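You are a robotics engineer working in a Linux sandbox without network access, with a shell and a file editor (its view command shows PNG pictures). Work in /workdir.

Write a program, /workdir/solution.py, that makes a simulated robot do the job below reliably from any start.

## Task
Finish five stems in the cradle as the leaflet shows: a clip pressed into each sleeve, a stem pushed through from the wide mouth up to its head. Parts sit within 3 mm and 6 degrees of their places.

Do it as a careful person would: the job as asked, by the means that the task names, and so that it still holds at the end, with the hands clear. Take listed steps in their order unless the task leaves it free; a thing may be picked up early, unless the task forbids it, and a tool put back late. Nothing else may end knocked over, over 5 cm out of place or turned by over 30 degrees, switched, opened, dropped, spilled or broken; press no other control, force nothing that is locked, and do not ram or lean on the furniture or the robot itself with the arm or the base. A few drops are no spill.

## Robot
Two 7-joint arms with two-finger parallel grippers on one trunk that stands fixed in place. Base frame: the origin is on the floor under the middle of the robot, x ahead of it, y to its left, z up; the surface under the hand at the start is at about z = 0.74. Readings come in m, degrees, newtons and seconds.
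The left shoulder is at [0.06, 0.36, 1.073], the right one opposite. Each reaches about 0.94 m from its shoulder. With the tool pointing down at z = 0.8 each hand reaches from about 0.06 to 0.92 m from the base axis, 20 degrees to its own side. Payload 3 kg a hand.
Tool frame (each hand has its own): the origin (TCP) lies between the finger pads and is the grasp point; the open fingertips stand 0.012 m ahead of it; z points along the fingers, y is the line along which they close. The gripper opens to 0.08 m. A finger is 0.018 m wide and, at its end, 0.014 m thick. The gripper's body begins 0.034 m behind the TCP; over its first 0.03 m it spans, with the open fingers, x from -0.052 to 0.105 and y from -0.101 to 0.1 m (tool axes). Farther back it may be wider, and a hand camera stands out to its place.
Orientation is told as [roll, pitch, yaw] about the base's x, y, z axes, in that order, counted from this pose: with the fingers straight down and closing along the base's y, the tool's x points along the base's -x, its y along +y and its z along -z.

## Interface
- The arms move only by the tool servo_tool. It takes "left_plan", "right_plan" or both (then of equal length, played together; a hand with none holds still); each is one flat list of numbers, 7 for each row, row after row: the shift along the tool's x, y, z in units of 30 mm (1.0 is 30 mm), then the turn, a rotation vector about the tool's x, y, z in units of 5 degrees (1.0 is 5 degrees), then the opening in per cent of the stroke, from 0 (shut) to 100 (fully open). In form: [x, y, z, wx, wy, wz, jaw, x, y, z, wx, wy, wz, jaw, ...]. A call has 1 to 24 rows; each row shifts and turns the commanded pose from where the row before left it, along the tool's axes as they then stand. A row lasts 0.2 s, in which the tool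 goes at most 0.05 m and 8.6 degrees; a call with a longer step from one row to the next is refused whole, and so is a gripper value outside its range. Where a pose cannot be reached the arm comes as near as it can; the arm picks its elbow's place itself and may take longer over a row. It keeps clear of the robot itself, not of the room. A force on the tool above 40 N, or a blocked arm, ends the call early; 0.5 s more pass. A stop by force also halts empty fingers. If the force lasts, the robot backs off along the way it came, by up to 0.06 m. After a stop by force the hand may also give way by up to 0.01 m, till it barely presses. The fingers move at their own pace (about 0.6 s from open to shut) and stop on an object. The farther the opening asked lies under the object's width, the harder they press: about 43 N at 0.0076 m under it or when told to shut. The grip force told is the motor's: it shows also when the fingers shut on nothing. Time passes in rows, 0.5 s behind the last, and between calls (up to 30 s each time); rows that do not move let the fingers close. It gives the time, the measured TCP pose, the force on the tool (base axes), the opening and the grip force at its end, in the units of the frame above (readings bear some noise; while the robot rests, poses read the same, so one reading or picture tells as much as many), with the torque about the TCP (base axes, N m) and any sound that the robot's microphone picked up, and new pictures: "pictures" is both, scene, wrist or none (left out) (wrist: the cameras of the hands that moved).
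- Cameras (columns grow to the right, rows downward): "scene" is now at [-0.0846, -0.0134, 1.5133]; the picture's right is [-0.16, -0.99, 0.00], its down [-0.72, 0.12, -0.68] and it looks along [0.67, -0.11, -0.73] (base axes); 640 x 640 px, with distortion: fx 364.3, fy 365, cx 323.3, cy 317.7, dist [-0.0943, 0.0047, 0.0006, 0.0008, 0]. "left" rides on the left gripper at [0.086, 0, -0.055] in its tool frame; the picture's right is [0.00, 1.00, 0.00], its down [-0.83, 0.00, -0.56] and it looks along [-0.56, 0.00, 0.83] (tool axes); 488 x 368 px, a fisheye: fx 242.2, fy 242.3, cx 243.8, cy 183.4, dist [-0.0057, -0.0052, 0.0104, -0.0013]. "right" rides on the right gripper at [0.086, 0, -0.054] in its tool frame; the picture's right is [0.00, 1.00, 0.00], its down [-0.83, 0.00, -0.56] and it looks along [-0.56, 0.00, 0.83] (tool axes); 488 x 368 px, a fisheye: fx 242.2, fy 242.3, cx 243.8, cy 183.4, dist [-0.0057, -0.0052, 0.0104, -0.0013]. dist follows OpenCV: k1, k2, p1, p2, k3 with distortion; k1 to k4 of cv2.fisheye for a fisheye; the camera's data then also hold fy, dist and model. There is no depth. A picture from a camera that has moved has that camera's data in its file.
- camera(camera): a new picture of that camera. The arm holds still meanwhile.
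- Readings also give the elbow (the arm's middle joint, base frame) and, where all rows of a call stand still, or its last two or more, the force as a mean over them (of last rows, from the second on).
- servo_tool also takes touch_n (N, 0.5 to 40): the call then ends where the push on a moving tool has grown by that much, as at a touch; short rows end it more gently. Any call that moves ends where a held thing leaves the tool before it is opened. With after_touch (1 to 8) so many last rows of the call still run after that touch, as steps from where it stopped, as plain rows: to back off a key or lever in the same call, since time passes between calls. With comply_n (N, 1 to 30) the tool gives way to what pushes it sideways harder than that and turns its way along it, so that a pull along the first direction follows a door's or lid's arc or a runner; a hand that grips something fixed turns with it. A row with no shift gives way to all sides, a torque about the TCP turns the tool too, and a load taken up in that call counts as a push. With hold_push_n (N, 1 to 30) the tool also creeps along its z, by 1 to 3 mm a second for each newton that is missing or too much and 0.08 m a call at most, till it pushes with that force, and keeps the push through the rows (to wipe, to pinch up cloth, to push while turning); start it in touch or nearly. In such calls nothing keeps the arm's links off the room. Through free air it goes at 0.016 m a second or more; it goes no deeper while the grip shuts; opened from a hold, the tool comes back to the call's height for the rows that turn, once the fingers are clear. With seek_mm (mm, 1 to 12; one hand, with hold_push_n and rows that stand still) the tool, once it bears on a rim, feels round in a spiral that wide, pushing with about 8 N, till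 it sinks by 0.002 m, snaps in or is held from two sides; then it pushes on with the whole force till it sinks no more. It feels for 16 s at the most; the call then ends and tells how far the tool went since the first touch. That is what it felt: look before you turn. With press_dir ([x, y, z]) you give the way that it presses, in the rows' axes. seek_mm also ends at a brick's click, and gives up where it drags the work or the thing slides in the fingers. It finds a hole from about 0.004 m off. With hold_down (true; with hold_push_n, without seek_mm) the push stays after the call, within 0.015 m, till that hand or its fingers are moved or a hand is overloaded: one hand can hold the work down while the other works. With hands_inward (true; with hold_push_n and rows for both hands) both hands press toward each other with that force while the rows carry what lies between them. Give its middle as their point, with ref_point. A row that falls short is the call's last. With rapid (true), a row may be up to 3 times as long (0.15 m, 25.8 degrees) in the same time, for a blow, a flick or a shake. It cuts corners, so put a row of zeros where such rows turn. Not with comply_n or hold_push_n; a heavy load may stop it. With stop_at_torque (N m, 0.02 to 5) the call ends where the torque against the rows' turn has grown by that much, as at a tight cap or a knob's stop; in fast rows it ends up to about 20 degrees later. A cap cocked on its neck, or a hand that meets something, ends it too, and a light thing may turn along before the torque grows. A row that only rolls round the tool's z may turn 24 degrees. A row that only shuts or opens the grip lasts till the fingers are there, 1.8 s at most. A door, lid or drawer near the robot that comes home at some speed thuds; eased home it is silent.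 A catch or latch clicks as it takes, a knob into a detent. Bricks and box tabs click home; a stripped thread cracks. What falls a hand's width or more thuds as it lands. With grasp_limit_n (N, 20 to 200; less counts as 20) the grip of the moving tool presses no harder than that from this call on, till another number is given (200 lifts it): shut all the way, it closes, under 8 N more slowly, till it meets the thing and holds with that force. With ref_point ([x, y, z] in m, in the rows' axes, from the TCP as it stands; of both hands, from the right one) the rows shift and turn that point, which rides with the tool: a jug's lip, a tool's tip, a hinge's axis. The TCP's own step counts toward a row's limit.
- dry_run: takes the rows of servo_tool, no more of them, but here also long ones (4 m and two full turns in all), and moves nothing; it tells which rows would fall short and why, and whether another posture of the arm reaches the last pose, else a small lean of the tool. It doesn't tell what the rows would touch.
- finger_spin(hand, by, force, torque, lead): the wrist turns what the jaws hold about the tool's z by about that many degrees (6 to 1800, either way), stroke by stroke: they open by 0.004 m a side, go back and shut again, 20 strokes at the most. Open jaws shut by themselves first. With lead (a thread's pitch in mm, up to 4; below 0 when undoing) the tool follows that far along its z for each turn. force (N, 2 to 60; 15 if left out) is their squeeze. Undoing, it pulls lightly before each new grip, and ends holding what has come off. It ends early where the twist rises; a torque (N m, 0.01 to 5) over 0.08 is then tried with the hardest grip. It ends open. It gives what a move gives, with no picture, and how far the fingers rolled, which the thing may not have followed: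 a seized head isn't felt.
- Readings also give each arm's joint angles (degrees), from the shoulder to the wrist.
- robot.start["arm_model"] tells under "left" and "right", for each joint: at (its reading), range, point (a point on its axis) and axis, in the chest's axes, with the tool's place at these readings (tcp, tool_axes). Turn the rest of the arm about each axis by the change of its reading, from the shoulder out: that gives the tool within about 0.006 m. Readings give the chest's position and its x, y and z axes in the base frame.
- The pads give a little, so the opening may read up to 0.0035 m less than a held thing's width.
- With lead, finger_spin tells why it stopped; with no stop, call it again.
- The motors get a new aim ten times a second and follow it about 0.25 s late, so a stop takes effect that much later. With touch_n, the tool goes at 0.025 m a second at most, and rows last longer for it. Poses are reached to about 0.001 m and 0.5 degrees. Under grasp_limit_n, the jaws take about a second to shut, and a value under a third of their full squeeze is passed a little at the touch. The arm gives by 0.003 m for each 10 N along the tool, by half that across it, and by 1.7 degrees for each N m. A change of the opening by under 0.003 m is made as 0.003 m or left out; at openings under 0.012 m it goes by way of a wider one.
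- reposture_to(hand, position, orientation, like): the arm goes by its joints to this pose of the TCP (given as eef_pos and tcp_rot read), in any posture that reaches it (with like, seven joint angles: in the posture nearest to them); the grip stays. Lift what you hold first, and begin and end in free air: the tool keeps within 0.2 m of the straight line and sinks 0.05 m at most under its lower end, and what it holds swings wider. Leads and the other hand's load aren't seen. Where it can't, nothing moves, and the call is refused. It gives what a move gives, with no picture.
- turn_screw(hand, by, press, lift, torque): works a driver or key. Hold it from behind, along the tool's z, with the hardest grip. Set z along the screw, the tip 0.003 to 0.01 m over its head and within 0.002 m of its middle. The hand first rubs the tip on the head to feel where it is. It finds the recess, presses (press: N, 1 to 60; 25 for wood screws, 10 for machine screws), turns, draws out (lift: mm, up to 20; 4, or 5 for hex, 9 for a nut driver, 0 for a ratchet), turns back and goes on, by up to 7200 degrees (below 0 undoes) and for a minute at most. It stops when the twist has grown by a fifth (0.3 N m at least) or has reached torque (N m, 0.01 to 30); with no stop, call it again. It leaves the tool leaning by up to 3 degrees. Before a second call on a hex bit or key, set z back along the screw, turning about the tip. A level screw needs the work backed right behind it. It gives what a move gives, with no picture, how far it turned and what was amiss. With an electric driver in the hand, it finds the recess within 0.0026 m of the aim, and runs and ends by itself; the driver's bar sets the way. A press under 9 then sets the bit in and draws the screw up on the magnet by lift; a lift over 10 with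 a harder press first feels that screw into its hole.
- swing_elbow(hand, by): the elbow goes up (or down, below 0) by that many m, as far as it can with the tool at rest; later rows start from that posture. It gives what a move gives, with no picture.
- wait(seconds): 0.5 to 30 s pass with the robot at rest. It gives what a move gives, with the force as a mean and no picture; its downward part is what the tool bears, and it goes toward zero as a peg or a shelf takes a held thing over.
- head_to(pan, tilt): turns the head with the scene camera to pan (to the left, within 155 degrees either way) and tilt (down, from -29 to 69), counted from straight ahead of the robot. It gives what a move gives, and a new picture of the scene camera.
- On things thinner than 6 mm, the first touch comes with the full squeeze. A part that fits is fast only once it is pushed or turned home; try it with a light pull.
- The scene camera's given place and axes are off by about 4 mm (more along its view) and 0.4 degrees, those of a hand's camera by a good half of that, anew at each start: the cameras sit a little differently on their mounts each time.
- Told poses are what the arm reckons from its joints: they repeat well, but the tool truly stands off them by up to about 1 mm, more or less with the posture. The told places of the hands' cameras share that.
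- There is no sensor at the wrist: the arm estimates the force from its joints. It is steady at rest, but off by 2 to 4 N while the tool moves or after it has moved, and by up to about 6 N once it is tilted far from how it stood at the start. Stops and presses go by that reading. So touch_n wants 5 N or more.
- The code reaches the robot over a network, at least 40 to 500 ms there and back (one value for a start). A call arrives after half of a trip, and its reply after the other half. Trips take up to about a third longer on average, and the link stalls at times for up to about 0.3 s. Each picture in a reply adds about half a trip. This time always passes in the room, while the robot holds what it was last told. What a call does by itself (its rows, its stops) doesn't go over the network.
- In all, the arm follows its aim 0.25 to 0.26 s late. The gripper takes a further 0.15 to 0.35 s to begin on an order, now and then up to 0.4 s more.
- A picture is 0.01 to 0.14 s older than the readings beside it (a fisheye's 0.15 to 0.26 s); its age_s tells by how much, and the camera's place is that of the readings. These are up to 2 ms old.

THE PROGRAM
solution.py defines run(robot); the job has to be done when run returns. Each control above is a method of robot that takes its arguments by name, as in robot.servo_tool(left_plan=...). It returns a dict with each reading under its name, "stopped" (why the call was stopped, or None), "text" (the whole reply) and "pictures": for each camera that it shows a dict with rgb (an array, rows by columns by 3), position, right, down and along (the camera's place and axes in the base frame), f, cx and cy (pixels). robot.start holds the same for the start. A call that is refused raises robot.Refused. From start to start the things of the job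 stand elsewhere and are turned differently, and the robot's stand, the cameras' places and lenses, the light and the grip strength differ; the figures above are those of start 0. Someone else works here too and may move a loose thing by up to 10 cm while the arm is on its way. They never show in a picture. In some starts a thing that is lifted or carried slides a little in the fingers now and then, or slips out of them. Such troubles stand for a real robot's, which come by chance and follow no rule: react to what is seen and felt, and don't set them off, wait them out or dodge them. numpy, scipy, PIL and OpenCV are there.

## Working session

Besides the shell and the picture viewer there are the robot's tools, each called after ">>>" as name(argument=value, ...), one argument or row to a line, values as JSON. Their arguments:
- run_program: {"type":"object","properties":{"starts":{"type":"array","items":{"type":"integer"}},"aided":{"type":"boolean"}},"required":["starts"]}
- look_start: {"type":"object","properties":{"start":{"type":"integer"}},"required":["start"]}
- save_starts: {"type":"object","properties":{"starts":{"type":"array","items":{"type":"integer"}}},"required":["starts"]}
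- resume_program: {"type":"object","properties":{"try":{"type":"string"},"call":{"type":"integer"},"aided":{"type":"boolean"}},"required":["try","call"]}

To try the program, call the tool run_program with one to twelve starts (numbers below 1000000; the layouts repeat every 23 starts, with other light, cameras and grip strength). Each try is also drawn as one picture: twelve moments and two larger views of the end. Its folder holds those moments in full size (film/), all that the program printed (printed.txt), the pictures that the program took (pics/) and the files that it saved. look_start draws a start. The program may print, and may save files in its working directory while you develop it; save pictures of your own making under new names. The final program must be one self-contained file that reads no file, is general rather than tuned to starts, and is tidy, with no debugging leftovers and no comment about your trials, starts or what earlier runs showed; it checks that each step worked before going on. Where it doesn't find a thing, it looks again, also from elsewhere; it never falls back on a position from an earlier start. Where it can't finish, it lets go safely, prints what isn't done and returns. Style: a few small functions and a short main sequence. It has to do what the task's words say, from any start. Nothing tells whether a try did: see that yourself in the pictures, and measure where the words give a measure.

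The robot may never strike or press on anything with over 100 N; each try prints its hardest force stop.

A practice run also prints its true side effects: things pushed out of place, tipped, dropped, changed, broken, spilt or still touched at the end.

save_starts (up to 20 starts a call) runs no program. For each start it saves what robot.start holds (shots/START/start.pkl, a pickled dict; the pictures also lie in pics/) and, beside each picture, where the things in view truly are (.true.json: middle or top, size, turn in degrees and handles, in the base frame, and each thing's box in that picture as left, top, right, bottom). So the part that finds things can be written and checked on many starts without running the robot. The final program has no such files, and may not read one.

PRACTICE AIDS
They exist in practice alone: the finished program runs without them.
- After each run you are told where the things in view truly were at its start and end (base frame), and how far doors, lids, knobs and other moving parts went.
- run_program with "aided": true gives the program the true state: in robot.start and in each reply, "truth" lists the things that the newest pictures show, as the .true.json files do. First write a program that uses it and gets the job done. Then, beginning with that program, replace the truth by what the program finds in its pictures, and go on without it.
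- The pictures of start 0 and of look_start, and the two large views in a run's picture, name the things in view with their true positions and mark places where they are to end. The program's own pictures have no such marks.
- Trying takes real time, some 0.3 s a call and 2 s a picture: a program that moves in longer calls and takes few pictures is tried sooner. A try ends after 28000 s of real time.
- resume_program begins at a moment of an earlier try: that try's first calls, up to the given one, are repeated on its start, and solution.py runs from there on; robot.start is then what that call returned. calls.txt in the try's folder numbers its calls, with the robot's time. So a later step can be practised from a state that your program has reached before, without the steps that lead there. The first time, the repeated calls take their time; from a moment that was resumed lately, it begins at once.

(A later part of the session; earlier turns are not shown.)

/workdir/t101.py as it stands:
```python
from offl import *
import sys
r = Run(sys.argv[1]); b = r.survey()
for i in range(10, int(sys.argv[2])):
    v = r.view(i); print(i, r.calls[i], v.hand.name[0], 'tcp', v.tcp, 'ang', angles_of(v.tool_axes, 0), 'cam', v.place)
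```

>>> run_program(
  starts=[72,73,76,77,78,79,80,81,82,83,84,85],
)

```text
start 72: the program ran to its end; ended at 1163 s after 697 calls; force stops 1, the hardest at 40 N; side effects: none; picture: runs/064_start72/film.png
truly, at the start (base frame, m): bare sleeve middle [0.741, 0.369, 0.748], turned -170.0 degrees; bare stem middle [0.741, -0.073, 0.755], turned -9.0 degrees; bare sleeve middle [0.606, 0.259, 0.748], turned 20.0 degrees; bare stem middle [0.733, -0.108, 0.755], turned -11.0 degrees; bare sleeve middle [0.669, 0.427, 0.748], turned -99.0 degrees; bare stem middle [0.726, -0.143, 0.755], turned -12.0 degrees; bare sleeve middle [0.652, 0.321, 0.748], turned 165.0 degrees; bare stem middle [0.719, -0.178, 0.755], turned -13.0 degrees; bare sleeve middle [0.79, 0.259, 0.748], turned 165.0 degrees; bare stem middle [0.712, -0.213, 0.755], turned -15.0 degrees; tied white cord middle [0.562, -0.121, 0.744]; tied white cord middle [0.554, -0.155, 0.743]; tied white cord middle [0.57, -0.087, 0.745]; tied white cord middle [0.547, -0.186, 0.742]; tied white cord middle [0.577, -0.056, 0.745]; stem rest middle [0.739, -0.146, 0.746], turned -102.0 degrees
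truly, at the end (base frame, m): bare sleeve middle [0.77, 0.034, 0.776], turned 90.0 degrees; bare stem middle [0.861, 0.085, 0.774], turned 90.0 degrees; bare sleeve middle [0.68, 0.034, 0.776], turned 90.0 degrees; bare stem middle [0.815, 0.085, 0.774], turned 90.0 degrees; bare sleeve middle [0.815, 0.034, 0.776], turned 90.0 degrees; bare stem middle [0.77, 0.085, 0.774], turned 90.0 degrees; bare sleeve middle [0.86, 0.034, 0.776], turned 90.0 degrees; bare stem middle [0.725, 0.085, 0.774], turned 91.0 degrees; bare sleeve middle [0.725, 0.033, 0.776], turned 91.0 degrees; bare stem middle [0.681, 0.085, 0.774], turned 90.0 degrees; roller clip middle [0.68, 0.036, 0.784], turned 90.0 degrees; roller clip middle [0.725, 0.035, 0.784], turned 90.0 degrees; roller clip middle [0.86, 0.036, 0.784], turned 90.0 degrees; roller clip middle [0.815, 0.036, 0.784], turned 90.0 degrees; roller clip middle [0.77, 0.036, 0.784], turned 90.0 degrees; flat brown box right lid wing middle [0.615, 0.6, 0.741], turned to 0.0 degrees (shut 90.0, open 0.0)
truly, parts that move: flat brown box right lid wing turns from 90 (shut) to 0 (open) degrees: 0 at the start, 0 to 0 on the way, 0 at the end; white tip turns from 0 (shut) to 90 (open) degrees: -5 at the start, -27.5 to 8.7 on the way, -1.6 at the end; white tip turns from 0 (shut) to 90 (open) degrees: -5 at the start, -5 to -5 on the way, -5 at the end; white tip turns from 0 (shut) to 90 (open) degrees: 8 at the start, 8 to 8 on the way, 8 at the end; white tip turns from 0 (shut) to 90 (open) degrees: 3 at the start, 3 to 3 on the way, 3 at the end; white tip turns from 0 (shut) to 90 (open) degrees: -7 at the start, -7 to -7 on the way, -7 at the end; white tip turns from 0 (shut) to 90 (open) degrees: 4 at the start,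 4 to 4 on the way, 4 at the end; flat brown box lid flap turns from 90 (shut) to 0 (open) degrees: 0 at the start, 0 to 0 on the way, 0 at the end

start 73: the program ran to its end; ended at 2515 s after 1612 calls; force stops 2, the hardest at 40 N; side effects: none; picture: runs/064_start73/film.png
truly, at the start (base frame, m): bare sleeve middle [0.612, 0.29, 0.748], turned 143.0 degrees; bare stem middle [0.794, -0.162, 0.755], turned -6.0 degrees; bare sleeve middle [0.549, -0.072, 0.748], turned 87.0 degrees; bare stem middle [0.788, -0.198, 0.755], turned -8.0 degrees; bare sleeve middle [0.617, 0.191, 0.748], turned -8.0 degrees; bare stem middle [0.783, -0.233, 0.755], turned -9.0 degrees; bare sleeve middle [0.858, 0.133, 0.748], turned 154.0 degrees; bare stem middle [0.777, -0.269, 0.755], turned -10.0 degrees; bare sleeve middle [0.845, 0.253, 0.748], turned -103.0 degrees; bare stem middle [0.772, -0.304, 0.755], turned -12.0 degrees; roller clip middle [0.592, 0.115, 0.742], turned -10.0 degrees; roller clip middle [0.719, 0.213, 0.742], turned 83.0 degrees; roller clip middle [0.662, -0.006, 0.75], turned -22.0 degrees; tied white cord middle [0.624, -0.185, 0.745]; tied white cord middle [0.63, -0.153, 0.744]; tied white cord middle [0.618, -0.219, 0.745]
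truly, at the end (base frame, m): bare sleeve middle [0.815, -0.066, 0.776], turned 90.0 degrees; bare stem middle [0.862, -0.015, 0.774], turned 88.0 degrees; bare sleeve middle [0.725, -0.066, 0.776], turned 90.0 degrees; bare stem middle [0.814, -0.016, 0.774], turned 90.0 degrees; bare sleeve middle [0.77, -0.066, 0.776], turned 91.0 degrees; bare stem middle [0.77, -0.015, 0.774], turned 91.0 degrees; bare sleeve middle [0.86, -0.067, 0.776], turned 89.0 degrees; bare stem middle [0.725, -0.015, 0.774], turned 90.0 degrees; bare sleeve middle [0.68, -0.066, 0.776], turned 90.0 degrees; bare stem middle [0.68, -0.015, 0.774], turned 90.0 degrees; roller clip middle [0.86, -0.065, 0.784], turned 90.0 degrees; roller clip middle [0.68, -0.064, 0.784], turned 90.0 degrees; roller clip middle [0.725, -0.064, 0.784], turned 90.0 degrees; roller clip middle [0.77, -0.064, 0.784], turned 90.0 degrees; roller clip middle [0.815, -0.064, 0.784], turned 90.0 degrees; flat brown box right back ear middle [0.605, 0.599, 0.741], turned to 0.0 degrees (shut 90.0, open 0.0)
truly, parts that move: flat brown box right back ear turns from 90 (shut) to 0 (open) degrees: 0 at the start, 0 to 0 on the way, 0 at the end; flat brown box right lid wing turns from 90 (shut) to 0 (open) degrees: 0 at the start, 0 to 0 on the way, 0 at the end; white tip turns from 0 (shut) to 90 (open) degrees: -5 at the start, -31.3 to 8 on the way, -1.2 at the end; white tip turns from 0 (shut) to 90 (open) degrees: -5 at the start, -5 to -5 on the way, -5 at the end; white tip turns from 0 (shut) to 90 (open) degrees: 8 at the start, 8 to 8 on the way, 8 at the end; white tip turns from 0 (shut) to 90 (open) degrees: 3 at the start, 3 to 3 on the way, 3 at the end; white tip turns from 0 (shut) to 90 (open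) degrees: -7 at the start, -7 to -7 on the way, -7 at the end; white tip turns from 0 (shut) to 90 (open) degrees: 4 at the start, 4 to 4 on the way, 4 at the end

start 76: the program ran to its end; ended at 1418 s after 760 calls; force stops 0; side effects: none; picture: runs/064_start76/film.png
truly, at the start (base frame, m): bare sleeve middle [0.587, 0.194, 0.748], turned -115.0 degrees; bare stem middle [0.745, -0.116, 0.755], turned -5.0 degrees; bare sleeve middle [0.69, 0.248, 0.748], turned -95.0 degrees; bare stem middle [0.74, -0.151, 0.755], turned -7.0 degrees; bare sleeve middle [0.811, 0.246, 0.748], turned 70.0 degrees; bare stem middle [0.735, -0.187, 0.755], turned -8.0 degrees; bare sleeve middle [0.667, 0.361, 0.748], turned -167.0 degrees; bare stem middle [0.729, -0.222, 0.755], turned -9.0 degrees; bare sleeve middle [0.757, 0.347, 0.748], turned -43.0 degrees; bare stem middle [0.724, -0.257, 0.755], turned -11.0 degrees; roller clip middle [0.818, 0.159, 0.742], turned -18.0 degrees; roller clip middle [0.675, 0.186, 0.742], turned -69.0 degrees; roller clip middle [0.764, 0.234, 0.742], turned -169.0 degrees; roller clip middle [0.555, 0.07, 0.742], turned 71.0 degrees; roller clip middle [0.646, 0.04, 0.742], turned -132.0 degrees; stem rest middle [0.748, -0.189, 0.746], turned -98.0 degrees
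truly, at the end (base frame, m): bare sleeve middle [0.86, -0.016, 0.776], turned 90.0 degrees; bare stem middle [0.86, 0.035, 0.774], turned 90.0 degrees; bare sleeve middle [0.725, -0.017, 0.776], turned 90.0 degrees; bare stem middle [0.814, 0.035, 0.774], turned 90.0 degrees; bare sleeve middle [0.77, -0.016, 0.776], turned 90.0 degrees; bare stem middle [0.77, 0.035, 0.774], turned 90.0 degrees; bare sleeve middle [0.68, -0.017, 0.776], turned 90.0 degrees; bare stem middle [0.724, 0.035, 0.774], turned 91.0 degrees; bare sleeve middle [0.815, -0.016, 0.776], turned 90.0 degrees; bare stem middle [0.679, 0.035, 0.774], turned 90.0 degrees; roller clip middle [0.68, -0.015, 0.784], turned 90.0 degrees; roller clip middle [0.77, -0.014, 0.784], turned 90.0 degrees; roller clip middle [0.815, -0.014, 0.784], turned 90.0 degrees; roller clip middle [0.86, -0.014, 0.784], turned 90.0 degrees; roller clip middle [0.725, -0.015, 0.784], turned 90.0 degrees; flat brown box right lid wing middle [0.615, 0.55, 0.741], turned to 0.0 degrees (shut 90.0, open 0.0)
truly, parts that move: white tip turns from 0 (shut) to 90 (open) degrees: -5 at the start, -26.6 to 9.9 on the way, 0.4 at the end; white tip turns from 0 (shut) to 90 (open) degrees: -5 at the start, -5 to -5 on the way, -5 at the end; white tip turns from 0 (shut) to 90 (open) degrees: 8 at the start, 8 to 8 on the way, 8 at the end; white tip turns from 0 (shut) to 90 (open) degrees: 3 at the start, 3 to 3 on the way, 3 at the end; white tip turns from 0 (shut) to 90 (open) degrees: -7 at the start, -7 to -7 on the way, -7 at the end; white tip turns from 0 (shut) to 90 (open) degrees: 4 at the start, 4 to 4 on the way, 4 at the end; flat brown box right lid wing turns from 90 (shut) to 0 (open) degrees: 0 at the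 start, 0 to 0 on the way, 0 at the end; flat brown box lid flap turns from 90 (shut) to 0 (open) degrees: 0 at the start, 0 to 0 on the way, 0 at the end

start 77: the program ran to its end; ended at 1542 s after 826 calls; force stops 0; side effects: none; picture: runs/064_start77/film.png
truly, at the start (base frame, m): bare sleeve middle [0.606, 0.125, 0.748], turned -49.0 degrees; bare stem middle [0.82, -0.242, 0.755], turned -15.0 degrees; bare sleeve middle [0.685, 0.191, 0.748], turned 92.0 degrees; bare stem middle [0.808, -0.276, 0.755], turned -17.0 degrees; bare sleeve middle [0.816, 0.138, 0.748], turned -48.0 degrees; bare stem middle [0.797, -0.31, 0.755], turned -18.0 degrees; bare sleeve middle [0.742, 0.187, 0.748], turned -119.0 degrees; bare stem middle [0.786, -0.344, 0.755], turned -19.0 degrees; bare sleeve middle [0.764, 0.305, 0.748], turned 101.0 degrees; bare stem middle [0.774, -0.378, 0.755], turned -21.0 degrees; roller clip middle [0.706, 0.007, 0.75], turned -143.0 degrees; roller clip middle [0.641, -0.076, 0.742], turned -52.0 degrees; roller clip middle [0.671, -0.219, 0.742], turned -113.0 degrees; clip bar middle [0.597, -0.017, 0.746], turned -90.0 degrees; tied white cord middle [0.614, -0.332, 0.744]; tied white cord middle [0.625, -0.302, 0.744]
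truly, at the end (base frame, m): bare sleeve middle [0.68, -0.066, 0.776], turned 90.0 degrees; bare stem middle [0.86, -0.015, 0.774], turned 90.0 degrees; bare sleeve middle [0.86, -0.066, 0.776], turned 90.0 degrees; bare stem middle [0.814, -0.015, 0.774], turned 92.0 degrees; bare sleeve middle [0.815, -0.067, 0.776], turned 90.0 degrees; bare stem middle [0.771, -0.015, 0.774], turned 90.0 degrees; bare sleeve middle [0.77, -0.066, 0.776], turned 90.0 degrees; bare stem middle [0.725, -0.015, 0.774], turned 90.0 degrees; bare sleeve middle [0.725, -0.066, 0.776], turned 90.0 degrees; bare stem middle [0.679, -0.015, 0.774], turned 90.0 degrees; roller clip middle [0.725, -0.064, 0.784], turned 91.0 degrees; roller clip middle [0.68, -0.064, 0.784], turned 90.0 degrees; roller clip middle [0.77, -0.064, 0.784], turned 90.0 degrees; roller clip middle [0.86, -0.064, 0.784], turned 91.0 degrees; roller clip middle [0.815, -0.065, 0.784], turned 90.0 degrees; flat brown box right back ear middle [0.605, 0.599, 0.741], turned to 0.0 degrees (shut 90.0, open 0.0)
truly, parts that move: flat brown box right back ear turns from 90 (shut) to 0 (open) degrees: 0 at the start, 0 to 0 on the way, 0 at the end; flat brown box right lid wing turns from 90 (shut) to 0 (open) degrees: 0 at the start, 0 to 0 on the way, 0 at the end; white tip turns from 0 (shut) to 90 (open) degrees: 3 at the start, -26.1 to 8.6 on the way, 1.5 at the end; flat brown box lid flap turns from 90 (shut) to 0 (open) degrees: 0 at the start, 0 to 0 on the way, 0 at the end; flat brown box left lid wing turns from 90 (shut) to 0 (open) degrees: 0 at the start, 0 to 0 on the way, 0 at the end; flat brown box lid turns from 90 (shut) to 0 (open) degrees: 0 at the start, 0 to 0 on the way, 0 at the end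; flat brown box right side turns from 90 (shut) to 0 (open) degrees: 0 at the start, 0 to 0 on the way, 0 at the end; white tip turns from 0 (shut) to 90 (open) degrees: 3 at the start, 3 to 3 on the way, 3 at the end

start 78: the program ran to its end; ended at 1422 s after 865 calls; force stops 1, the hardest at 40 N; side effects: none; picture: runs/064_start78/film.png
truly, at the start (base frame, m): bare sleeve middle [0.649, 0.406, 0.748], turned 54.0 degrees; bare stem middle [0.755, -0.111, 0.755], turned -21.0 degrees; bare sleeve middle [0.693, 0.273, 0.748], turned -95.0 degrees; bare stem middle [0.74, -0.144, 0.755], turned -23.0 degrees; bare sleeve middle [0.798, 0.28, 0.748], turned -102.0 degrees; bare stem middle [0.726, -0.176, 0.755], turned -24.0 degrees; bare sleeve middle [0.605, 0.258, 0.748], turned -23.0 degrees; bare stem middle [0.711, -0.209, 0.755], turned -25.0 degrees; bare sleeve middle [0.859, 0.231, 0.748], turned -86.0 degrees; bare stem middle [0.696, -0.242, 0.755], turned -27.0 degrees; roller clip middle [0.649, 0.181, 0.742], turned 78.0 degrees; roller clip middle [0.615, -0.046, 0.742], turned 98.0 degrees; tied white cord middle [0.555, -0.15, 0.744]; tied white cord middle [0.542, -0.179, 0.74]; tied white cord middle [0.57, -0.119, 0.744]; tied white cord middle [0.585, -0.087, 0.745]
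truly, at the end (base frame, m): bare sleeve middle [0.68, 0.034, 0.776], turned 91.0 degrees; bare stem middle [0.861, 0.085, 0.774], turned 90.0 degrees; bare sleeve middle [0.815, 0.034, 0.776], turned 90.0 degrees; bare stem middle [0.816, 0.085, 0.774], turned 90.0 degrees; bare sleeve middle [0.725, 0.034, 0.776], turned 90.0 degrees; bare stem middle [0.77, 0.085, 0.774], turned 90.0 degrees; bare sleeve middle [0.86, 0.034, 0.776], turned 90.0 degrees; bare stem middle [0.724, 0.085, 0.774], turned 90.0 degrees; bare sleeve middle [0.77, 0.034, 0.776], turned 90.0 degrees; bare stem middle [0.679, 0.085, 0.774], turned 91.0 degrees; roller clip middle [0.68, 0.036, 0.784], turned 91.0 degrees; roller clip middle [0.77, 0.036, 0.784], turned 91.0 degrees; roller clip middle [0.815, 0.036, 0.784], turned 91.0 degrees; roller clip middle [0.86, 0.036, 0.784], turned 89.0 degrees; roller clip middle [0.725, 0.036, 0.784], turned 90.0 degrees; flat brown box right lid wing middle [0.614, 0.601, 0.741], turned to 0.0 degrees (shut 90.0, open 0.0)
truly, parts that move: white tip turns from 0 (shut) to 90 (open) degrees: -5 at the start, -5 to -5 on the way, -5 at the end; white tip turns from 0 (shut) to 90 (open) degrees: 8 at the start, 8 to 8 on the way, 8 at the end; white tip turns from 0 (shut) to 90 (open) degrees: 3 at the start, 3 to 3 on the way, 3 at the end; white tip turns from 0 (shut) to 90 (open) degrees: -7 at the start, -7 to -7 on the way, -7 at the end; white tip turns from 0 (shut) to 90 (open) degrees: 4 at the start, 4 to 4 on the way, 4 at the end; flat brown box right lid wing turns from 90 (shut) to 0 (open) degrees: 0 at the start, 0 to 0 on the way, 0 at the end; flat brown box lid flap turns from 90 (shut) to 0 (open) degrees: 0 at the start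, 0 to 0 on the way, 0 at the end; white tip turns from 0 (shut) to 90 (open) degrees: 4 at the start, -26 to 12.9 on the way, 0.8 at the end

start 79: the program ran to its end; ended at 1980 s after 1115 calls; force stops 1, the hardest at 40 N; side effects: none; picture: runs/064_start79/film.png
truly, at the start (base frame, m): bare sleeve middle [0.617, 0.18, 0.748], turned -17.0 degrees; bare stem middle [0.785, -0.255, 0.755], turned 5.0 degrees; bare sleeve middle [0.692, 0.188, 0.748], turned -97.0 degrees; bare stem middle [0.787, -0.291, 0.755], turned 3.0 degrees; bare sleeve middle [0.775, 0.286, 0.748], turned 81.0 degrees; bare stem middle [0.788, -0.327, 0.755], turned 2.0 degrees; bare sleeve middle [0.631, 0.285, 0.748], turned -14.0 degrees; bare stem middle [0.789, -0.363, 0.755], turned 1.0 degrees; bare sleeve middle [0.867, 0.193, 0.748], turned 121.0 degrees; bare stem middle [0.791, -0.398, 0.755], turned -1.0 degrees; roller clip middle [0.595, -0.14, 0.742], turned -33.0 degrees; roller clip middle [0.597, 0.137, 0.742], turned -74.0 degrees; tied white cord middle [0.623, -0.278, 0.745]; tied white cord middle [0.623, -0.31, 0.745]; tied white cord middle [0.623, -0.345, 0.745]; tied white cord middle [0.624, -0.38, 0.744]
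truly, at the end (base frame, m): bare sleeve middle [0.725, -0.066, 0.776], turned 90.0 degrees; bare stem middle [0.86, -0.015, 0.774], turned 90.0 degrees; bare sleeve middle [0.815, -0.066, 0.776], turned 91.0 degrees; bare stem middle [0.815, -0.015, 0.774], turned 91.0 degrees; bare sleeve middle [0.86, -0.066, 0.776], turned 90.0 degrees; bare stem middle [0.769, -0.015, 0.774], turned 91.0 degrees; bare sleeve middle [0.77, -0.066, 0.776], turned 90.0 degrees; bare stem middle [0.724, -0.015, 0.774], turned 90.0 degrees; bare sleeve middle [0.68, -0.066, 0.776], turned 91.0 degrees; bare stem middle [0.68, -0.015, 0.774], turned 91.0 degrees; roller clip middle [0.725, -0.064, 0.784], turned 90.0 degrees; roller clip middle [0.86, -0.064, 0.784], turned 90.0 degrees; roller clip middle [0.68, -0.064, 0.784], turned 90.0 degrees; roller clip middle [0.815, -0.064, 0.784], turned 91.0 degrees; roller clip middle [0.77, -0.064, 0.784], turned 90.0 degrees; flat brown box right back ear middle [0.604, 0.6, 0.741], turned to 0.0 degrees (shut 90.0, open 0.0)
truly, parts that move: white tip turns from 0 (shut) to 90 (open) degrees: 3 at the start, -20.9 to 8 on the way, -1.6 at the end; white tip turns from 0 (shut) to 90 (open) degrees: 3 at the start, 3 to 3 on the way, 3 at the end; white tip turns from 0 (shut) to 90 (open) degrees: 8 at the start, 8 to 8 on the way, 8 at the end; white tip turns from 0 (shut) to 90 (open) degrees: 4 at the start, 4 to 4 on the way, 4 at the end; white tip turns from 0 (shut) to 90 (open) degrees: -7 at the start, -7 to -7 on the way, -7 at the end; flat brown box right back ear turns from 90 (shut) to 0 (open) degrees: 0 at the start, 0 to 0 on the way, 0 at the end; flat brown box lid flap turns from 90 (shut) to 0 (open) degrees: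 0 at the start, 0 to 0 on the way, 0 at the end; flat brown box left lid wing turns from 90 (shut) to 0 (open) degrees: 0 at the start, 0 to 0 on the way, 0 at the end

start 80: the program ran to its end; ended at 1643 s after 882 calls; force stops 0; side effects: none; picture: runs/064_start80/film.png
truly, at the start (base frame, m): bare sleeve middle [0.765, 0.336, 0.748], turned -93.0 degrees; bare stem middle [0.789, -0.151, 0.755], turned -4.0 degrees; bare sleeve middle [0.847, 0.326, 0.748], turned 51.0 degrees; bare stem middle [0.785, -0.187, 0.755], turned -6.0 degrees; bare sleeve middle [0.59, 0.341, 0.748], turned 36.0 degrees; bare stem middle [0.78, -0.222, 0.755], turned -7.0 degrees; bare sleeve middle [0.731, 0.261, 0.748], turned 19.0 degrees; bare stem middle [0.776, -0.258, 0.755], turned -8.0 degrees; bare sleeve middle [0.882, 0.213, 0.748], turned 128.0 degrees; bare stem middle [0.772, -0.293, 0.755], turned -10.0 degrees; tied white cord middle [0.625, -0.147, 0.745]; tied white cord middle [0.62, -0.179, 0.745]; tied white cord middle [0.615, -0.214, 0.745]; tied white cord middle [0.61, -0.249, 0.744]; tied white cord middle [0.605, -0.28, 0.744]; clip bar middle [0.597, 0.083, 0.746], turned -90.0 degrees
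truly, at the end (base frame, m): bare sleeve middle [0.725, 0.034, 0.776], turned 90.0 degrees; bare stem middle [0.86, 0.085, 0.774], turned 90.0 degrees; bare sleeve middle [0.679, 0.034, 0.776], turned 90.0 degrees; bare stem middle [0.815, 0.085, 0.774], turned 90.0 degrees; bare sleeve middle [0.769, 0.034, 0.776], turned 90.0 degrees; bare stem middle [0.769, 0.085, 0.774], turned 91.0 degrees; bare sleeve middle [0.815, 0.034, 0.776], turned 90.0 degrees; bare stem middle [0.724, 0.085, 0.774], turned 90.0 degrees; bare sleeve middle [0.86, 0.034, 0.776], turned 90.0 degrees; bare stem middle [0.679, 0.085, 0.774], turned 90.0 degrees; roller clip middle [0.725, 0.036, 0.784], turned 91.0 degrees; roller clip middle [0.679, 0.036, 0.784], turned 90.0 degrees; roller clip middle [0.815, 0.036, 0.784], turned 90.0 degrees; roller clip middle [0.86, 0.036, 0.784], turned 91.0 degrees; roller clip middle [0.769, 0.036, 0.784], turned 91.0 degrees; flat brown box right lid wing middle [0.614, 0.601, 0.741], turned to 0.0 degrees (shut 90.0, open 0.0)
truly, parts that move: flat brown box right lid wing turns from 90 (shut) to 0 (open) degrees: 0 at the start, 0 to 0 on the way, 0 at the end; flat brown box right back ear turns from 90 (shut) to 0 (open) degrees: 0 at the start, 0 to 0 on the way, 0 at the end; white tip turns from 0 (shut) to 90 (open) degrees: -5 at the start, -5 to -5 on the way, -5 at the end; white tip turns from 0 (shut) to 90 (open) degrees: 8 at the start, 8 to 8 on the way, 8 at the end; white tip turns from 0 (shut) to 90 (open) degrees: 3 at the start, 3 to 3 on the way, 3 at the end; white tip turns from 0 (shut) to 90 (open) degrees: -7 at the start, -7 to -7 on the way, -7 at the end; white tip turns from 0 (shut) to 90 (open) degrees: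 4 at the start, 4 to 4 on the way, 4 at the end; flat brown box lid flap turns from 90 (shut) to 0 (open) degrees: 0 at the start, 0 to 0 on the way, 0 at the end

start 81: the program ran to its end; ended at 1789 s after 948 calls; force stops 2, the hardest at 40 N; side effects: none; picture: runs/064_start81/film.png
truly, at the start (base frame, m): bare sleeve middle [0.68, 0.217, 0.748], turned -18.0 degrees; bare stem middle [0.72, -0.197, 0.755], turned -17.0 degrees; bare sleeve middle [0.79, 0.237, 0.748], turned 11.0 degrees; bare stem middle [0.708, -0.231, 0.755], turned -19.0 degrees; bare sleeve middle [0.817, 0.33, 0.748], turned -77.0 degrees; bare stem middle [0.696, -0.265, 0.755], turned -20.0 degrees; bare sleeve middle [0.804, 0.164, 0.748], turned 16.0 degrees; bare stem middle [0.684, -0.298, 0.755], turned -21.0 degrees; bare sleeve middle [0.88, 0.195, 0.748], turned 118.0 degrees; bare stem middle [0.671, -0.332, 0.755], turned -23.0 degrees; roller clip middle [0.588, 0.215, 0.742], turned -64.0 degrees; tied white cord middle [0.549, -0.187, 0.744]; tied white cord middle [0.561, -0.157, 0.745]; tied white cord middle [0.537, -0.219, 0.74]; clip bar middle [0.602, 0.039, 0.746], turned -113.0 degrees; tied white cord middle [0.528, -0.251, 0.733]
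truly, at the end (base frame, m): bare sleeve middle [0.77, -0.066, 0.776], turned 90.0 degrees; bare stem middle [0.861, -0.015, 0.774], turned 90.0 degrees; bare sleeve middle [0.725, -0.066, 0.776], turned 90.0 degrees; bare stem middle [0.815, -0.015, 0.774], turned 90.0 degrees; bare sleeve middle [0.68, -0.066, 0.776], turned 90.0 degrees; bare stem middle [0.77, -0.015, 0.774], turned 90.0 degrees; bare sleeve middle [0.86, -0.066, 0.776], turned 90.0 degrees; bare stem middle [0.726, -0.015, 0.774], turned 89.0 degrees; bare sleeve middle [0.815, -0.066, 0.776], turned 90.0 degrees; bare stem middle [0.68, -0.015, 0.774], turned 90.0 degrees; roller clip middle [0.77, -0.064, 0.784], turned 90.0 degrees; roller clip middle [0.725, -0.064, 0.784], turned 89.0 degrees; roller clip middle [0.86, -0.064, 0.784], turned 89.0 degrees; roller clip middle [0.815, -0.064, 0.784], turned 90.0 degrees; roller clip middle [0.68, -0.064, 0.784], turned 91.0 degrees; flat brown box right back ear middle [0.604, 0.6, 0.741], turned to 0.0 degrees (shut 90.0, open 0.0)
truly, parts that move: flat brown box right back ear turns from 90 (shut) to 0 (open) degrees: 0 at the start, 0 to 0 on the way, 0 at the end; flat brown box right lid wing turns from 90 (shut) to 0 (open) degrees: 0 at the start, 0 to 0 on the way, 0 at the end; white tip turns from 0 (shut) to 90 (open) degrees: 3 at the start, -52.4 to 11.2 on the way, -1.1 at the end; white tip turns from 0 (shut) to 90 (open) degrees: 8 at the start, 8 to 8 on the way, 8 at the end; white tip turns from 0 (shut) to 90 (open) degrees: 3 at the start, 3 to 3 on the way, 3 at the end; white tip turns from 0 (shut) to 90 (open) degrees: -7 at the start, -7 to -7 on the way, -7 at the end; white tip turns from 0 (shut) to 90 (open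) degrees: -5 at the start, -5 to -5 on the way, -5 at the end; white tip turns from 0 (shut) to 90 (open) degrees: 4 at the start, 4 to 4 on the way, 4 at the end

start 82: the program ran to its end; ended at 1273 s after 779 calls; force stops 0; side effects: none; picture: runs/064_start82/film.png
truly, at the start (base frame, m): bare sleeve middle [0.606, 0.25, 0.748], turned 10.0 degrees; bare stem middle [0.814, -0.148, 0.755], turned 2.0 degrees; bare sleeve middle [0.729, 0.238, 0.748], turned -99.0 degrees; bare stem middle [0.814, -0.184, 0.755], turned 0.0 degrees; bare sleeve middle [0.695, 0.317, 0.748], turned -165.0 degrees; bare stem middle [0.813, -0.219, 0.755], turned -1.0 degrees; bare sleeve middle [0.84, 0.34, 0.748], turned 110.0 degrees; bare stem middle [0.813, -0.255, 0.755], turned -2.0 degrees; bare sleeve middle [0.578, 0.333, 0.748], turned 138.0 degrees; bare stem middle [0.812, -0.291, 0.755], turned -4.0 degrees; roller clip middle [0.616, -0.056, 0.742], turned -79.0 degrees; tied white cord middle [0.649, -0.194, 0.745]; tied white cord middle [0.651, -0.162, 0.745]; tied white cord middle [0.648, -0.229, 0.745]; tied white cord middle [0.646, -0.264, 0.744]; tied white cord middle [0.645, -0.296, 0.744]
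truly, at the end (base frame, m): bare sleeve middle [0.68, 0.034, 0.776], turned 90.0 degrees; bare stem middle [0.86, 0.085, 0.774], turned 90.0 degrees; bare sleeve middle [0.815, 0.034, 0.776], turned 90.0 degrees; bare stem middle [0.815, 0.085, 0.774], turned 90.0 degrees; bare sleeve middle [0.77, 0.034, 0.776], turned 91.0 degrees; bare stem middle [0.77, 0.085, 0.774], turned 90.0 degrees; bare sleeve middle [0.86, 0.034, 0.776], turned 90.0 degrees; bare stem middle [0.725, 0.085, 0.774], turned 90.0 degrees; bare sleeve middle [0.725, 0.034, 0.776], turned 90.0 degrees; bare stem middle [0.681, 0.085, 0.774], turned 90.0 degrees; roller clip middle [0.68, 0.036, 0.784], turned 90.0 degrees; roller clip middle [0.815, 0.036, 0.784], turned 90.0 degrees; roller clip middle [0.77, 0.036, 0.784], turned 91.0 degrees; roller clip middle [0.86, 0.036, 0.784], turned 89.0 degrees; roller clip middle [0.725, 0.036, 0.784], turned 90.0 degrees; flat brown box right lid wing middle [0.614, 0.601, 0.741], turned to 0.0 degrees (shut 90.0, open 0.0)
truly, parts that move: flat brown box right lid wing turns from 90 (shut) to 0 (open) degrees: 0 at the start, 0 to 0 on the way, 0 at the end; white tip turns from 0 (shut) to 90 (open) degrees: -5 at the start, -20.7 to 11 on the way, 6.2 at the end; flat brown box lid flap turns from 90 (shut) to 0 (open) degrees: 0 at the start, 0 to 0 on the way, 0 at the end; flat brown box lid turns from 90 (shut) to 0 (open) degrees: 0 at the start, 0 to 0 on the way, 0 at the end; flat brown box right back ear turns from 90 (shut) to 0 (open) degrees: 0 at the start, 0 to 0 on the way, 0 at the end

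start 83: the program ran to its end; ended at 1547 s after 834 calls; force stops 0; side effects: none; picture: runs/064_start83/film.png
truly, at the start (base frame, m): bare sleeve middle [0.636, 0.308, 0.748], turned -83.0 degrees; bare stem middle [0.797, -0.198, 0.755], turned -2.0 degrees; bare sleeve middle [0.802, 0.304, 0.748], turned -13.0 degrees; bare stem middle [0.794, -0.234, 0.755], turned -4.0 degrees; bare sleeve middle [0.776, 0.23, 0.748], turned -167.0 degrees; bare stem middle [0.791, -0.27, 0.755], turned -5.0 degrees; bare sleeve middle [0.562, 0.282, 0.748], turned 43.0 degrees; bare stem middle [0.787, -0.305, 0.755], turned -6.0 degrees; bare sleeve middle [0.874, 0.227, 0.748], turned -143.0 degrees; bare stem middle [0.784, -0.341, 0.755], turned -8.0 degrees; roller clip middle [0.574, 0.193, 0.742], turned -110.0 degrees; roller clip middle [0.624, 0.051, 0.742], turned -169.0 degrees; tied white cord middle [0.633, -0.199, 0.745]; tied white cord middle [0.629, -0.231, 0.745]; tied white cord middle [0.625, -0.266, 0.745]; tied white cord middle [0.621, -0.3, 0.744]
truly, at the end (base frame, m): bare sleeve middle [0.86, -0.016, 0.776], turned 90.0 degrees; bare stem middle [0.861, 0.035, 0.774], turned 90.0 degrees; bare sleeve middle [0.68, -0.016, 0.776], turned 90.0 degrees; bare stem middle [0.815, 0.035, 0.774], turned 90.0 degrees; bare sleeve middle [0.77, -0.016, 0.776], turned 90.0 degrees; bare stem middle [0.769, -0.126, 0.763], turned 90.0 degrees; bare sleeve middle [0.725, -0.017, 0.776], turned 90.0 degrees; bare stem middle [0.761, -0.522, 0.744], turned 0.0 degrees; bare sleeve middle [0.815, -0.016, 0.776], turned 90.0 degrees; bare stem middle [0.76, -0.557, 0.744], turned 0.0 degrees; roller clip middle [0.815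, -0.014, 0.784], turned 90.0 degrees; roller clip middle [0.725, -0.015, 0.784], turned 90.0 degrees; roller clip middle [0.86, -0.014, 0.784], turned 91.0 degrees; roller clip middle [0.68, -0.014, 0.784], turned 90.0 degrees; roller clip middle [0.77, -0.015, 0.785], turned 90.0 degrees; tied white cord middle [0.591, -0.558, 0.742]
truly, parts that move: white tip turns from 0 (shut) to 90 (open) degrees: -5 at the start, -16.9 to 8 on the way, -8.9 at the end; flat brown box right lid wing turns from 90 (shut) to 0 (open) degrees: 0 at the start, 0 to 0 on the way, 0 at the end; flat brown box lid flap turns from 90 (shut) to 0 (open) degrees: 0 at the start, 0 to 0 on the way, 0 at the end; flat brown box left lid wing turns from 90 (shut) to 0 (open) degrees: 0 at the start, 0 to 0 on the way, 0 at the end; white tip turns from 0 (shut) to 90 (open) degrees: 4 at the start, 4 to 4 on the way, 4 at the end; white tip turns from 0 (shut) to 90 (open) degrees: -7 at the start, -7 to -7 on the way, -7 at the end; flat brown box lid turns from 90 (shut) to 0 (open) degrees: 0 at the start, 0 to 0 on the way, 0 at the end; flat brown box right back ear turns from 90 (shut) to 0 (open) degrees: 0 at the start, 0 to 0 on the way, 0 at the end
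Not finished: a stem does not go home. Not in place: 3 stem(s).

start 84: the program ran to its end; ended at 1525 s after 886 calls; force stops 0; side effects: none; picture: runs/064_start84/film.png
truly, at the start (base frame, m): bare sleeve middle [0.592, 0.404, 0.748], turned -137.0 degrees; bare stem middle [0.844, -0.102, 0.755], turned 4.0 degrees; bare sleeve middle [0.851, 0.349, 0.748], turned 78.0 degrees; bare stem middle [0.844, -0.138, 0.755], turned 2.0 degrees; bare sleeve middle [0.583, 0.291, 0.748], turned 33.0 degrees; bare stem middle [0.845, -0.174, 0.755], turned 1.0 degrees; bare sleeve middle [0.699, 0.315, 0.748], turned -174.0 degrees; bare stem middle [0.845, -0.21, 0.755], turned 0.0 degrees; bare sleeve middle [0.724, 0.43, 0.748], turned 88.0 degrees; bare stem middle [0.845, -0.245, 0.755], turned -2.0 degrees; tied white cord middle [0.68, -0.152, 0.745]; tied white cord middle [0.681, -0.12, 0.745]; tied white cord middle [0.68, -0.187, 0.745]; tied white cord middle [0.679, -0.222, 0.744]; clip bar middle [0.597, 0.133, 0.746], turned -90.0 degrees; tied white cord middle [0.679, -0.254, 0.744]
truly, at the end (base frame, m): bare sleeve middle [0.815, 0.084, 0.776], turned 90.0 degrees; bare stem middle [0.86, 0.135, 0.774], turned 91.0 degrees; bare sleeve middle [0.77, 0.084, 0.776], turned 90.0 degrees; bare stem middle [0.815, 0.135, 0.774], turned 90.0 degrees; bare sleeve middle [0.68, 0.084, 0.776], turned 90.0 degrees; bare stem middle [0.769, 0.135, 0.774], turned 91.0 degrees; bare sleeve middle [0.86, 0.084, 0.776], turned 91.0 degrees; bare stem middle [0.724, 0.135, 0.774], turned 91.0 degrees; bare sleeve middle [0.725, 0.084, 0.776], turned 90.0 degrees; bare stem middle [0.679, 0.135, 0.774], turned 90.0 degrees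; roller clip middle [0.815, 0.086, 0.784], turned 90.0 degrees; roller clip middle [0.86, 0.086, 0.784], turned 91.0 degrees; roller clip middle [0.725, 0.086, 0.784], turned 91.0 degrees; roller clip middle [0.77, 0.086, 0.784], turned 90.0 degrees; roller clip middle [0.68, 0.086, 0.784], turned 90.0 degrees; flat brown box right lid wing middle [0.614, 0.651, 0.741], turned to 0.0 degrees (shut 90.0, open 0.0)
truly, parts that move: flat brown box right lid wing turns from 90 (shut) to 0 (open) degrees: 0 at the start, 0 to 0 on the way, 0 at the end; flat brown box lid flap turns from 90 (shut) to 0 (open) degrees: 0 at the start, 0 to 0 on the way, 0 at the end; white tip turns from 0 (shut) to 90 (open) degrees: -5 at the start, -5 to -5 on the way, -5 at the end; white tip turns from 0 (shut) to 90 (open) degrees: 8 at the start, 8 to 8 on the way, 8 at the end; white tip turns from 0 (shut) to 90 (open) degrees: 4 at the start, -21.3 to 90 on the way, 1.4 at the end; flat brown box lid turns from 90 (shut) to 0 (open) degrees: 0 at the start, 0 to 0 on the way, 0 at the end; flat brown box left lid wing turns from 90 (shut) to 0 (open) degrees: 0 at the start, 0 to 0 on the way, 0 at the end

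start 85: the program ran to its end; ended at 1524 s after 913 calls; force stops 1, the hardest at 40 N; side effects: none; picture: runs/064_start85/film.png
truly, at the start (base frame, m): bare sleeve middle [0.668, 0.295, 0.748], turned -68.0 degrees; bare stem middle [0.829, -0.14, 0.755], turned -2.0 degrees; bare sleeve middle [0.817, 0.376, 0.748], turned -1.0 degrees; bare stem middle [0.826, -0.176, 0.755], turned -4.0 degrees; bare sleeve middle [0.678, 0.411, 0.748], turned 59.0 degrees; bare stem middle [0.823, -0.212, 0.755], turned -5.0 degrees; bare sleeve middle [0.868, 0.275, 0.748], turned -95.0 degrees; bare stem middle [0.82, -0.248, 0.755], turned -6.0 degrees; bare sleeve middle [0.564, 0.292, 0.748], turned -92.0 degrees; bare stem middle [0.817, -0.283, 0.755], turned -8.0 degrees; roller clip middle [0.562, 0.2, 0.742], turned -92.0 degrees; roller clip middle [0.614, 0.226, 0.742], turned -68.0 degrees; tied white cord middle [0.65, -0.277, 0.744]; tied white cord middle [0.654, -0.245, 0.744]; tied white cord middle [0.657, -0.21, 0.745]; tied white cord middle [0.661, -0.175, 0.745]
truly, at the end (base frame, m): bare sleeve middle [0.86, 0.034, 0.776], turned 90.0 degrees; bare stem middle [0.86, 0.085, 0.774], turned 90.0 degrees; bare sleeve middle [0.815, 0.034, 0.776], turned 89.0 degrees; bare stem middle [0.815, 0.085, 0.774], turned 89.0 degrees; bare sleeve middle [0.725, 0.034, 0.776], turned 90.0 degrees; bare stem middle [0.769, 0.085, 0.774], turned 90.0 degrees; bare sleeve middle [0.68, 0.034, 0.776], turned 91.0 degrees; bare stem middle [0.724, 0.085, 0.774], turned 90.0 degrees; bare sleeve middle [0.77, 0.034, 0.776], turned 90.0 degrees; bare stem middle [0.681, 0.085, 0.774], turned 90.0 degrees; roller clip middle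 [0.68, 0.036, 0.784], turned 90.0 degrees; roller clip middle [0.77, 0.036, 0.784], turned 91.0 degrees; roller clip middle [0.815, 0.036, 0.784], turned 89.0 degrees; roller clip middle [0.86, 0.036, 0.784], turned 90.0 degrees; roller clip middle [0.725, 0.036, 0.784], turned 90.0 degrees; flat brown box right lid wing middle [0.614, 0.601, 0.741], turned to 0.0 degrees (shut 90.0, open 0.0)
truly, parts that move: flat brown box right lid wing turns from 90 (shut) to 0 (open) degrees: 0 at the start, 0 to 0 on the way, 0 at the end; flat brown box right back ear turns from 90 (shut) to 0 (open) degrees: 0 at the start, 0 to 0 on the way, 0 at the end; white tip turns from 0 (shut) to 90 (open) degrees: -5 at the start, -5 to -5 on the way, -5 at the end; white tip turns from 0 (shut) to 90 (open) degrees: 8 at the start, 8 to 8 on the way, 8 at the end; white tip turns from 0 (shut) to 90 (open) degrees: 4 at the start, -20.9 to 12.6 on the way, 6 at the end; flat brown box lid flap turns from 90 (shut) to 0 (open) degrees: 0 at the start, 0 to 0 on the way, 0 at the end; flat brown box lid turns from 90 (shut) to 0 (open) degrees: 0 at the start, 0 to 0 on the way, 0 at the end
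```

```bash
cd /workdir && cmp solution.py tmp/solution_064.py && echo same && python t101.py 064_start83 200 | tail -32; tail -120 runs/064_start83/calls.txt | awk '{printf "%s:%s:%s  ", $1,$2,substr($4,1,3)}'
```

```text
same
66 589 r tcp [ 812.3 -266.4  887. ] ang [-0.3 10.1 -0.1] cam [ 736.8 -264.9  959. ]
67 593 r tcp [ 707.3 -389.4  786.1] ang [-90.2  50.1  -0.2] cam [ 708.7 -377.7  889.7]
68 608 r tcp [ 786.6 -260.3  874.1] ang [-45.   20.1   0. ] cam [ 743.6 -215.8  958.1]
69 612 r tcp [ 692.4 -337.1  785.8] ang [-105.    50.3    0. ] cam [ 696.4 -326.5  889.5]
70 628 r tcp [ 779.6 -243.5  870.8] ang [-44.9  20.2   0. ] cam [ 736.6 -199.2  954.8]
71 632 r tcp [ 719.2 -323.4  785.9] ang [-90.1  49.9  -0.2] cam [ 720.6 -311.5  889.5]
72 646 l tcp [795.2 -94.5 817. ] ang [-179.7   29.9   -0.3] cam [843.  -93.8 908.3]
73 650 l tcp [734.6 -94.9 806.2] ang [-179.8   49.9   -0.2] cam [748.1 -94.3 908.4]
74 673 r tcp [806.  -61.8 812.8] ang [150.   19.9  -0.2] cam [859.2 -94.  896.6]
75 683 r tcp [797.4 -51.3 831.3] ang [179.9  20.   -0. ] cam [859.4 -52.5 915.2]
76 686 r tcp [ 644.7 -435.3  860.3] ang [165.2  20.3  -0. ] cam [ 704.  -452.1  944.4]
77 690 r tcp [ 690.3 -324.3  775. ] ang [90.1 50.   0.1] cam [ 689.3 -336.1  878.6]
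78 708 l tcp [754.5 -80.2 827. ] ang [165.   19.9  -0.1] cam [815.4 -95.7 908.7]
79 712 l tcp [687.6 -96.4 807. ] ang [179.9  49.6  -0.1] cam [701.7 -95.8 909.1]
80 737 r tcp [772.1  -5.1 811.6] ang [134.9  19.7   0. ] cam [815.4 -50.1 895.2]
81 748 r tcp [751.7 -51.2 832.1] ang [180.   19.9  -0.2] cam [813.9 -52.6 915.9]
82 751 r tcp [ 646.  -467.9  860.5] ang [165.3  20.1  -0.1] cam [ 705.5 -484.7  944.5]
83 755 r tcp [ 691.4 -358.   775.7] ang [90.  50.1  0.2] cam [ 690.6 -369.7  879.3]
84 772 l tcp [706.9 -82.2 827.3] ang [165.   19.5   0.2] cam [768.4 -97.5 908.6]
85 776 l tcp [642.4 -95.8 806.9] ang [179.9  50.1   0. ] cam [655.6 -94.9 909.2]
86 796 r tcp [739.6   4.9 811.6] ang [119.9  20.2  -0. ] cam [769.4 -49.1 895.7]
87 799 r tcp [739.8   4.6 831.6] ang [119.9  20.2  -0. ] cam [769.6 -49.4 915.7]
88 802 r tcp [739.6   5.  851.9] ang [119.9  20.3  -0.1] cam [769.4 -49.  936. ]
89 806 r tcp [739.3   4.1 811.6] ang [119.9  20.2  -0. ] cam [769.1 -49.9 895.7]
90 809 r tcp [739.2   4.6 831.7] ang [119.9  20.2  -0. ] cam [769.  -49.4 915.8]
91 812 r tcp [739.5   5.  852.3] ang [119.9  20.2  -0. ] cam [769.3 -49.  936.4]
92 816 r tcp [739.5   4.8 811.5] ang [119.9  20.3  -0.1] cam [769.3 -49.2 895.6]
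93 819 r tcp [739.6   4.8 831.7] ang [119.9  20.2  -0. ] cam [769.4 -49.2 915.8]
94 822 r tcp [739.6   4.3 851.6] ang [119.9  20.3  -0. ] cam [769.4 -49.6 935.7]
95 826 r tcp [739.4   4.9 811.9] ang [119.9  20.2  -0.1] cam [769.2 -49.1 896. ]
96 829 r tcp [739.4   4.8 831.7] ang [119.9  20.2  -0. ] cam [769.2 -49.1 915.8]
97 832 r tcp [739.2   4.8 851.3] ang [119.9  20.2  -0. ] cam [769.  -49.2 935.4]
715:1324.1:ser  716:1325.3:ser  717:1326.5:ser  718:1327.7:ser  719:1329.2:ser  720:1330.8:ser  721:1332.0:ser  722:1335.9:ser  723:1341.5:ser  724:1344.9:ser  725:1346.5:ser  726:1347.7:ser  727:1353.0:ser  728:1357.7:ser  729:1359.0:ser  730:1360.2:ser  731:1363.1:ser  732:1365.2:ser  733:1366.8:ser  734:1369.9:ser  735:1370.9:ser  736:1372.1:ser  737:1372.4:cam  738:1375.7:ser  739:1377.6:ser  740:1378.9:ser  741:1380.0:ser  742:1381.3:ser  743:1382.9:ser  744:1383.9:ser  745:1385.3:ser  746:1387.4:ser  747:1388.7:ser  748:1389.0:cam  749:1394.0:ser  750:1395.2:ser  751:1395.5:cam  752:1400.7:ser  753:1403.2:ser  754:1404.4:ser  755:1404.8:cam  756:1409.5:ser  757:1412.4:ser  758:1413.6:ser  759:1414.9:ser  760:1416.1:ser  761:1417.4:ser  762:1418.7:ser  763:1420.3:ser  764:1421.7:ser  765:1427.3:ser  766:1428.7:ser  767:1429.9:ser  768:1431.1:ser  769:1432.3:ser  770:1438.5:ser  771:1439.7:ser  772:1440.1:cam  773:1443.0:ser  774:1444.2:ser  775:1445.4:ser  776:1445.7:cam  777:1450.5:ser  778:1451.6:ser  779:1452.7:ser  780:1454.1:ser  781:1455.8:ser  782:1457.0:ser  783:1460.6:ser  784:1466.3:ser  785:1469.7:ser  786:1471.4:ser  787:1472.6:ser  788:1478.5:ser  789:1483.1:ser  790:1485.8:ser  791:1487.5:ser  792:1489.2:ser  793:1492.1:ser  794:1493.1:ser  795:1494.3:ser  796:1494.7:cam  797:1496.7:ser  798:1498.0:ser  799:1498.3:cam  800:1500.4:ser  801:1501.7:ser  802:1502.0:cam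  803:1504.2:ser  804:1505.2:ser  805:1506.5:ser  806:1506.8:cam  807:1508.8:ser  808:1510.0:ser  809:1510.4:cam  810:1512.4:ser  811:1513.6:ser  812:1514.0:cam  813:1516.2:ser  814:1517.3:ser  815:1518.6:ser  816:1518.9:cam  817:1520.9:ser  818:1522.1:ser  819:1522.4:cam  820:1524.5:ser  821:1525.7:ser  822:1526.0:cam  823:1528.2:ser  824:1529.2:ser  825:1530.5:ser  826:1530.9:cam  827:1532.9:ser  828:1534.1:ser  829:1534.4:cam  830:1536.5:ser  831:1537.7:ser  832:1538.0:cam  833:1543.9:ser  834:1547.2:rep  Traceback (most recent call last):
  File "/workdir/t101.py", line 5, in <module>
    v = r.view(i); print(i, r.calls[i], v.hand.name[0], 'tcp', v.tcp, 'ang', angles_of(v.tool_axes, 0), 'cam', v.place)
  File "/workdir/offl.py", line 21, in view
    f = self.files[i]; h = self.hands[f.split('_')[-1][:-4]]; p = pic(f); h.gap = gap
        ~~~~~~~~~~^^^
IndexError: list index out of range
```

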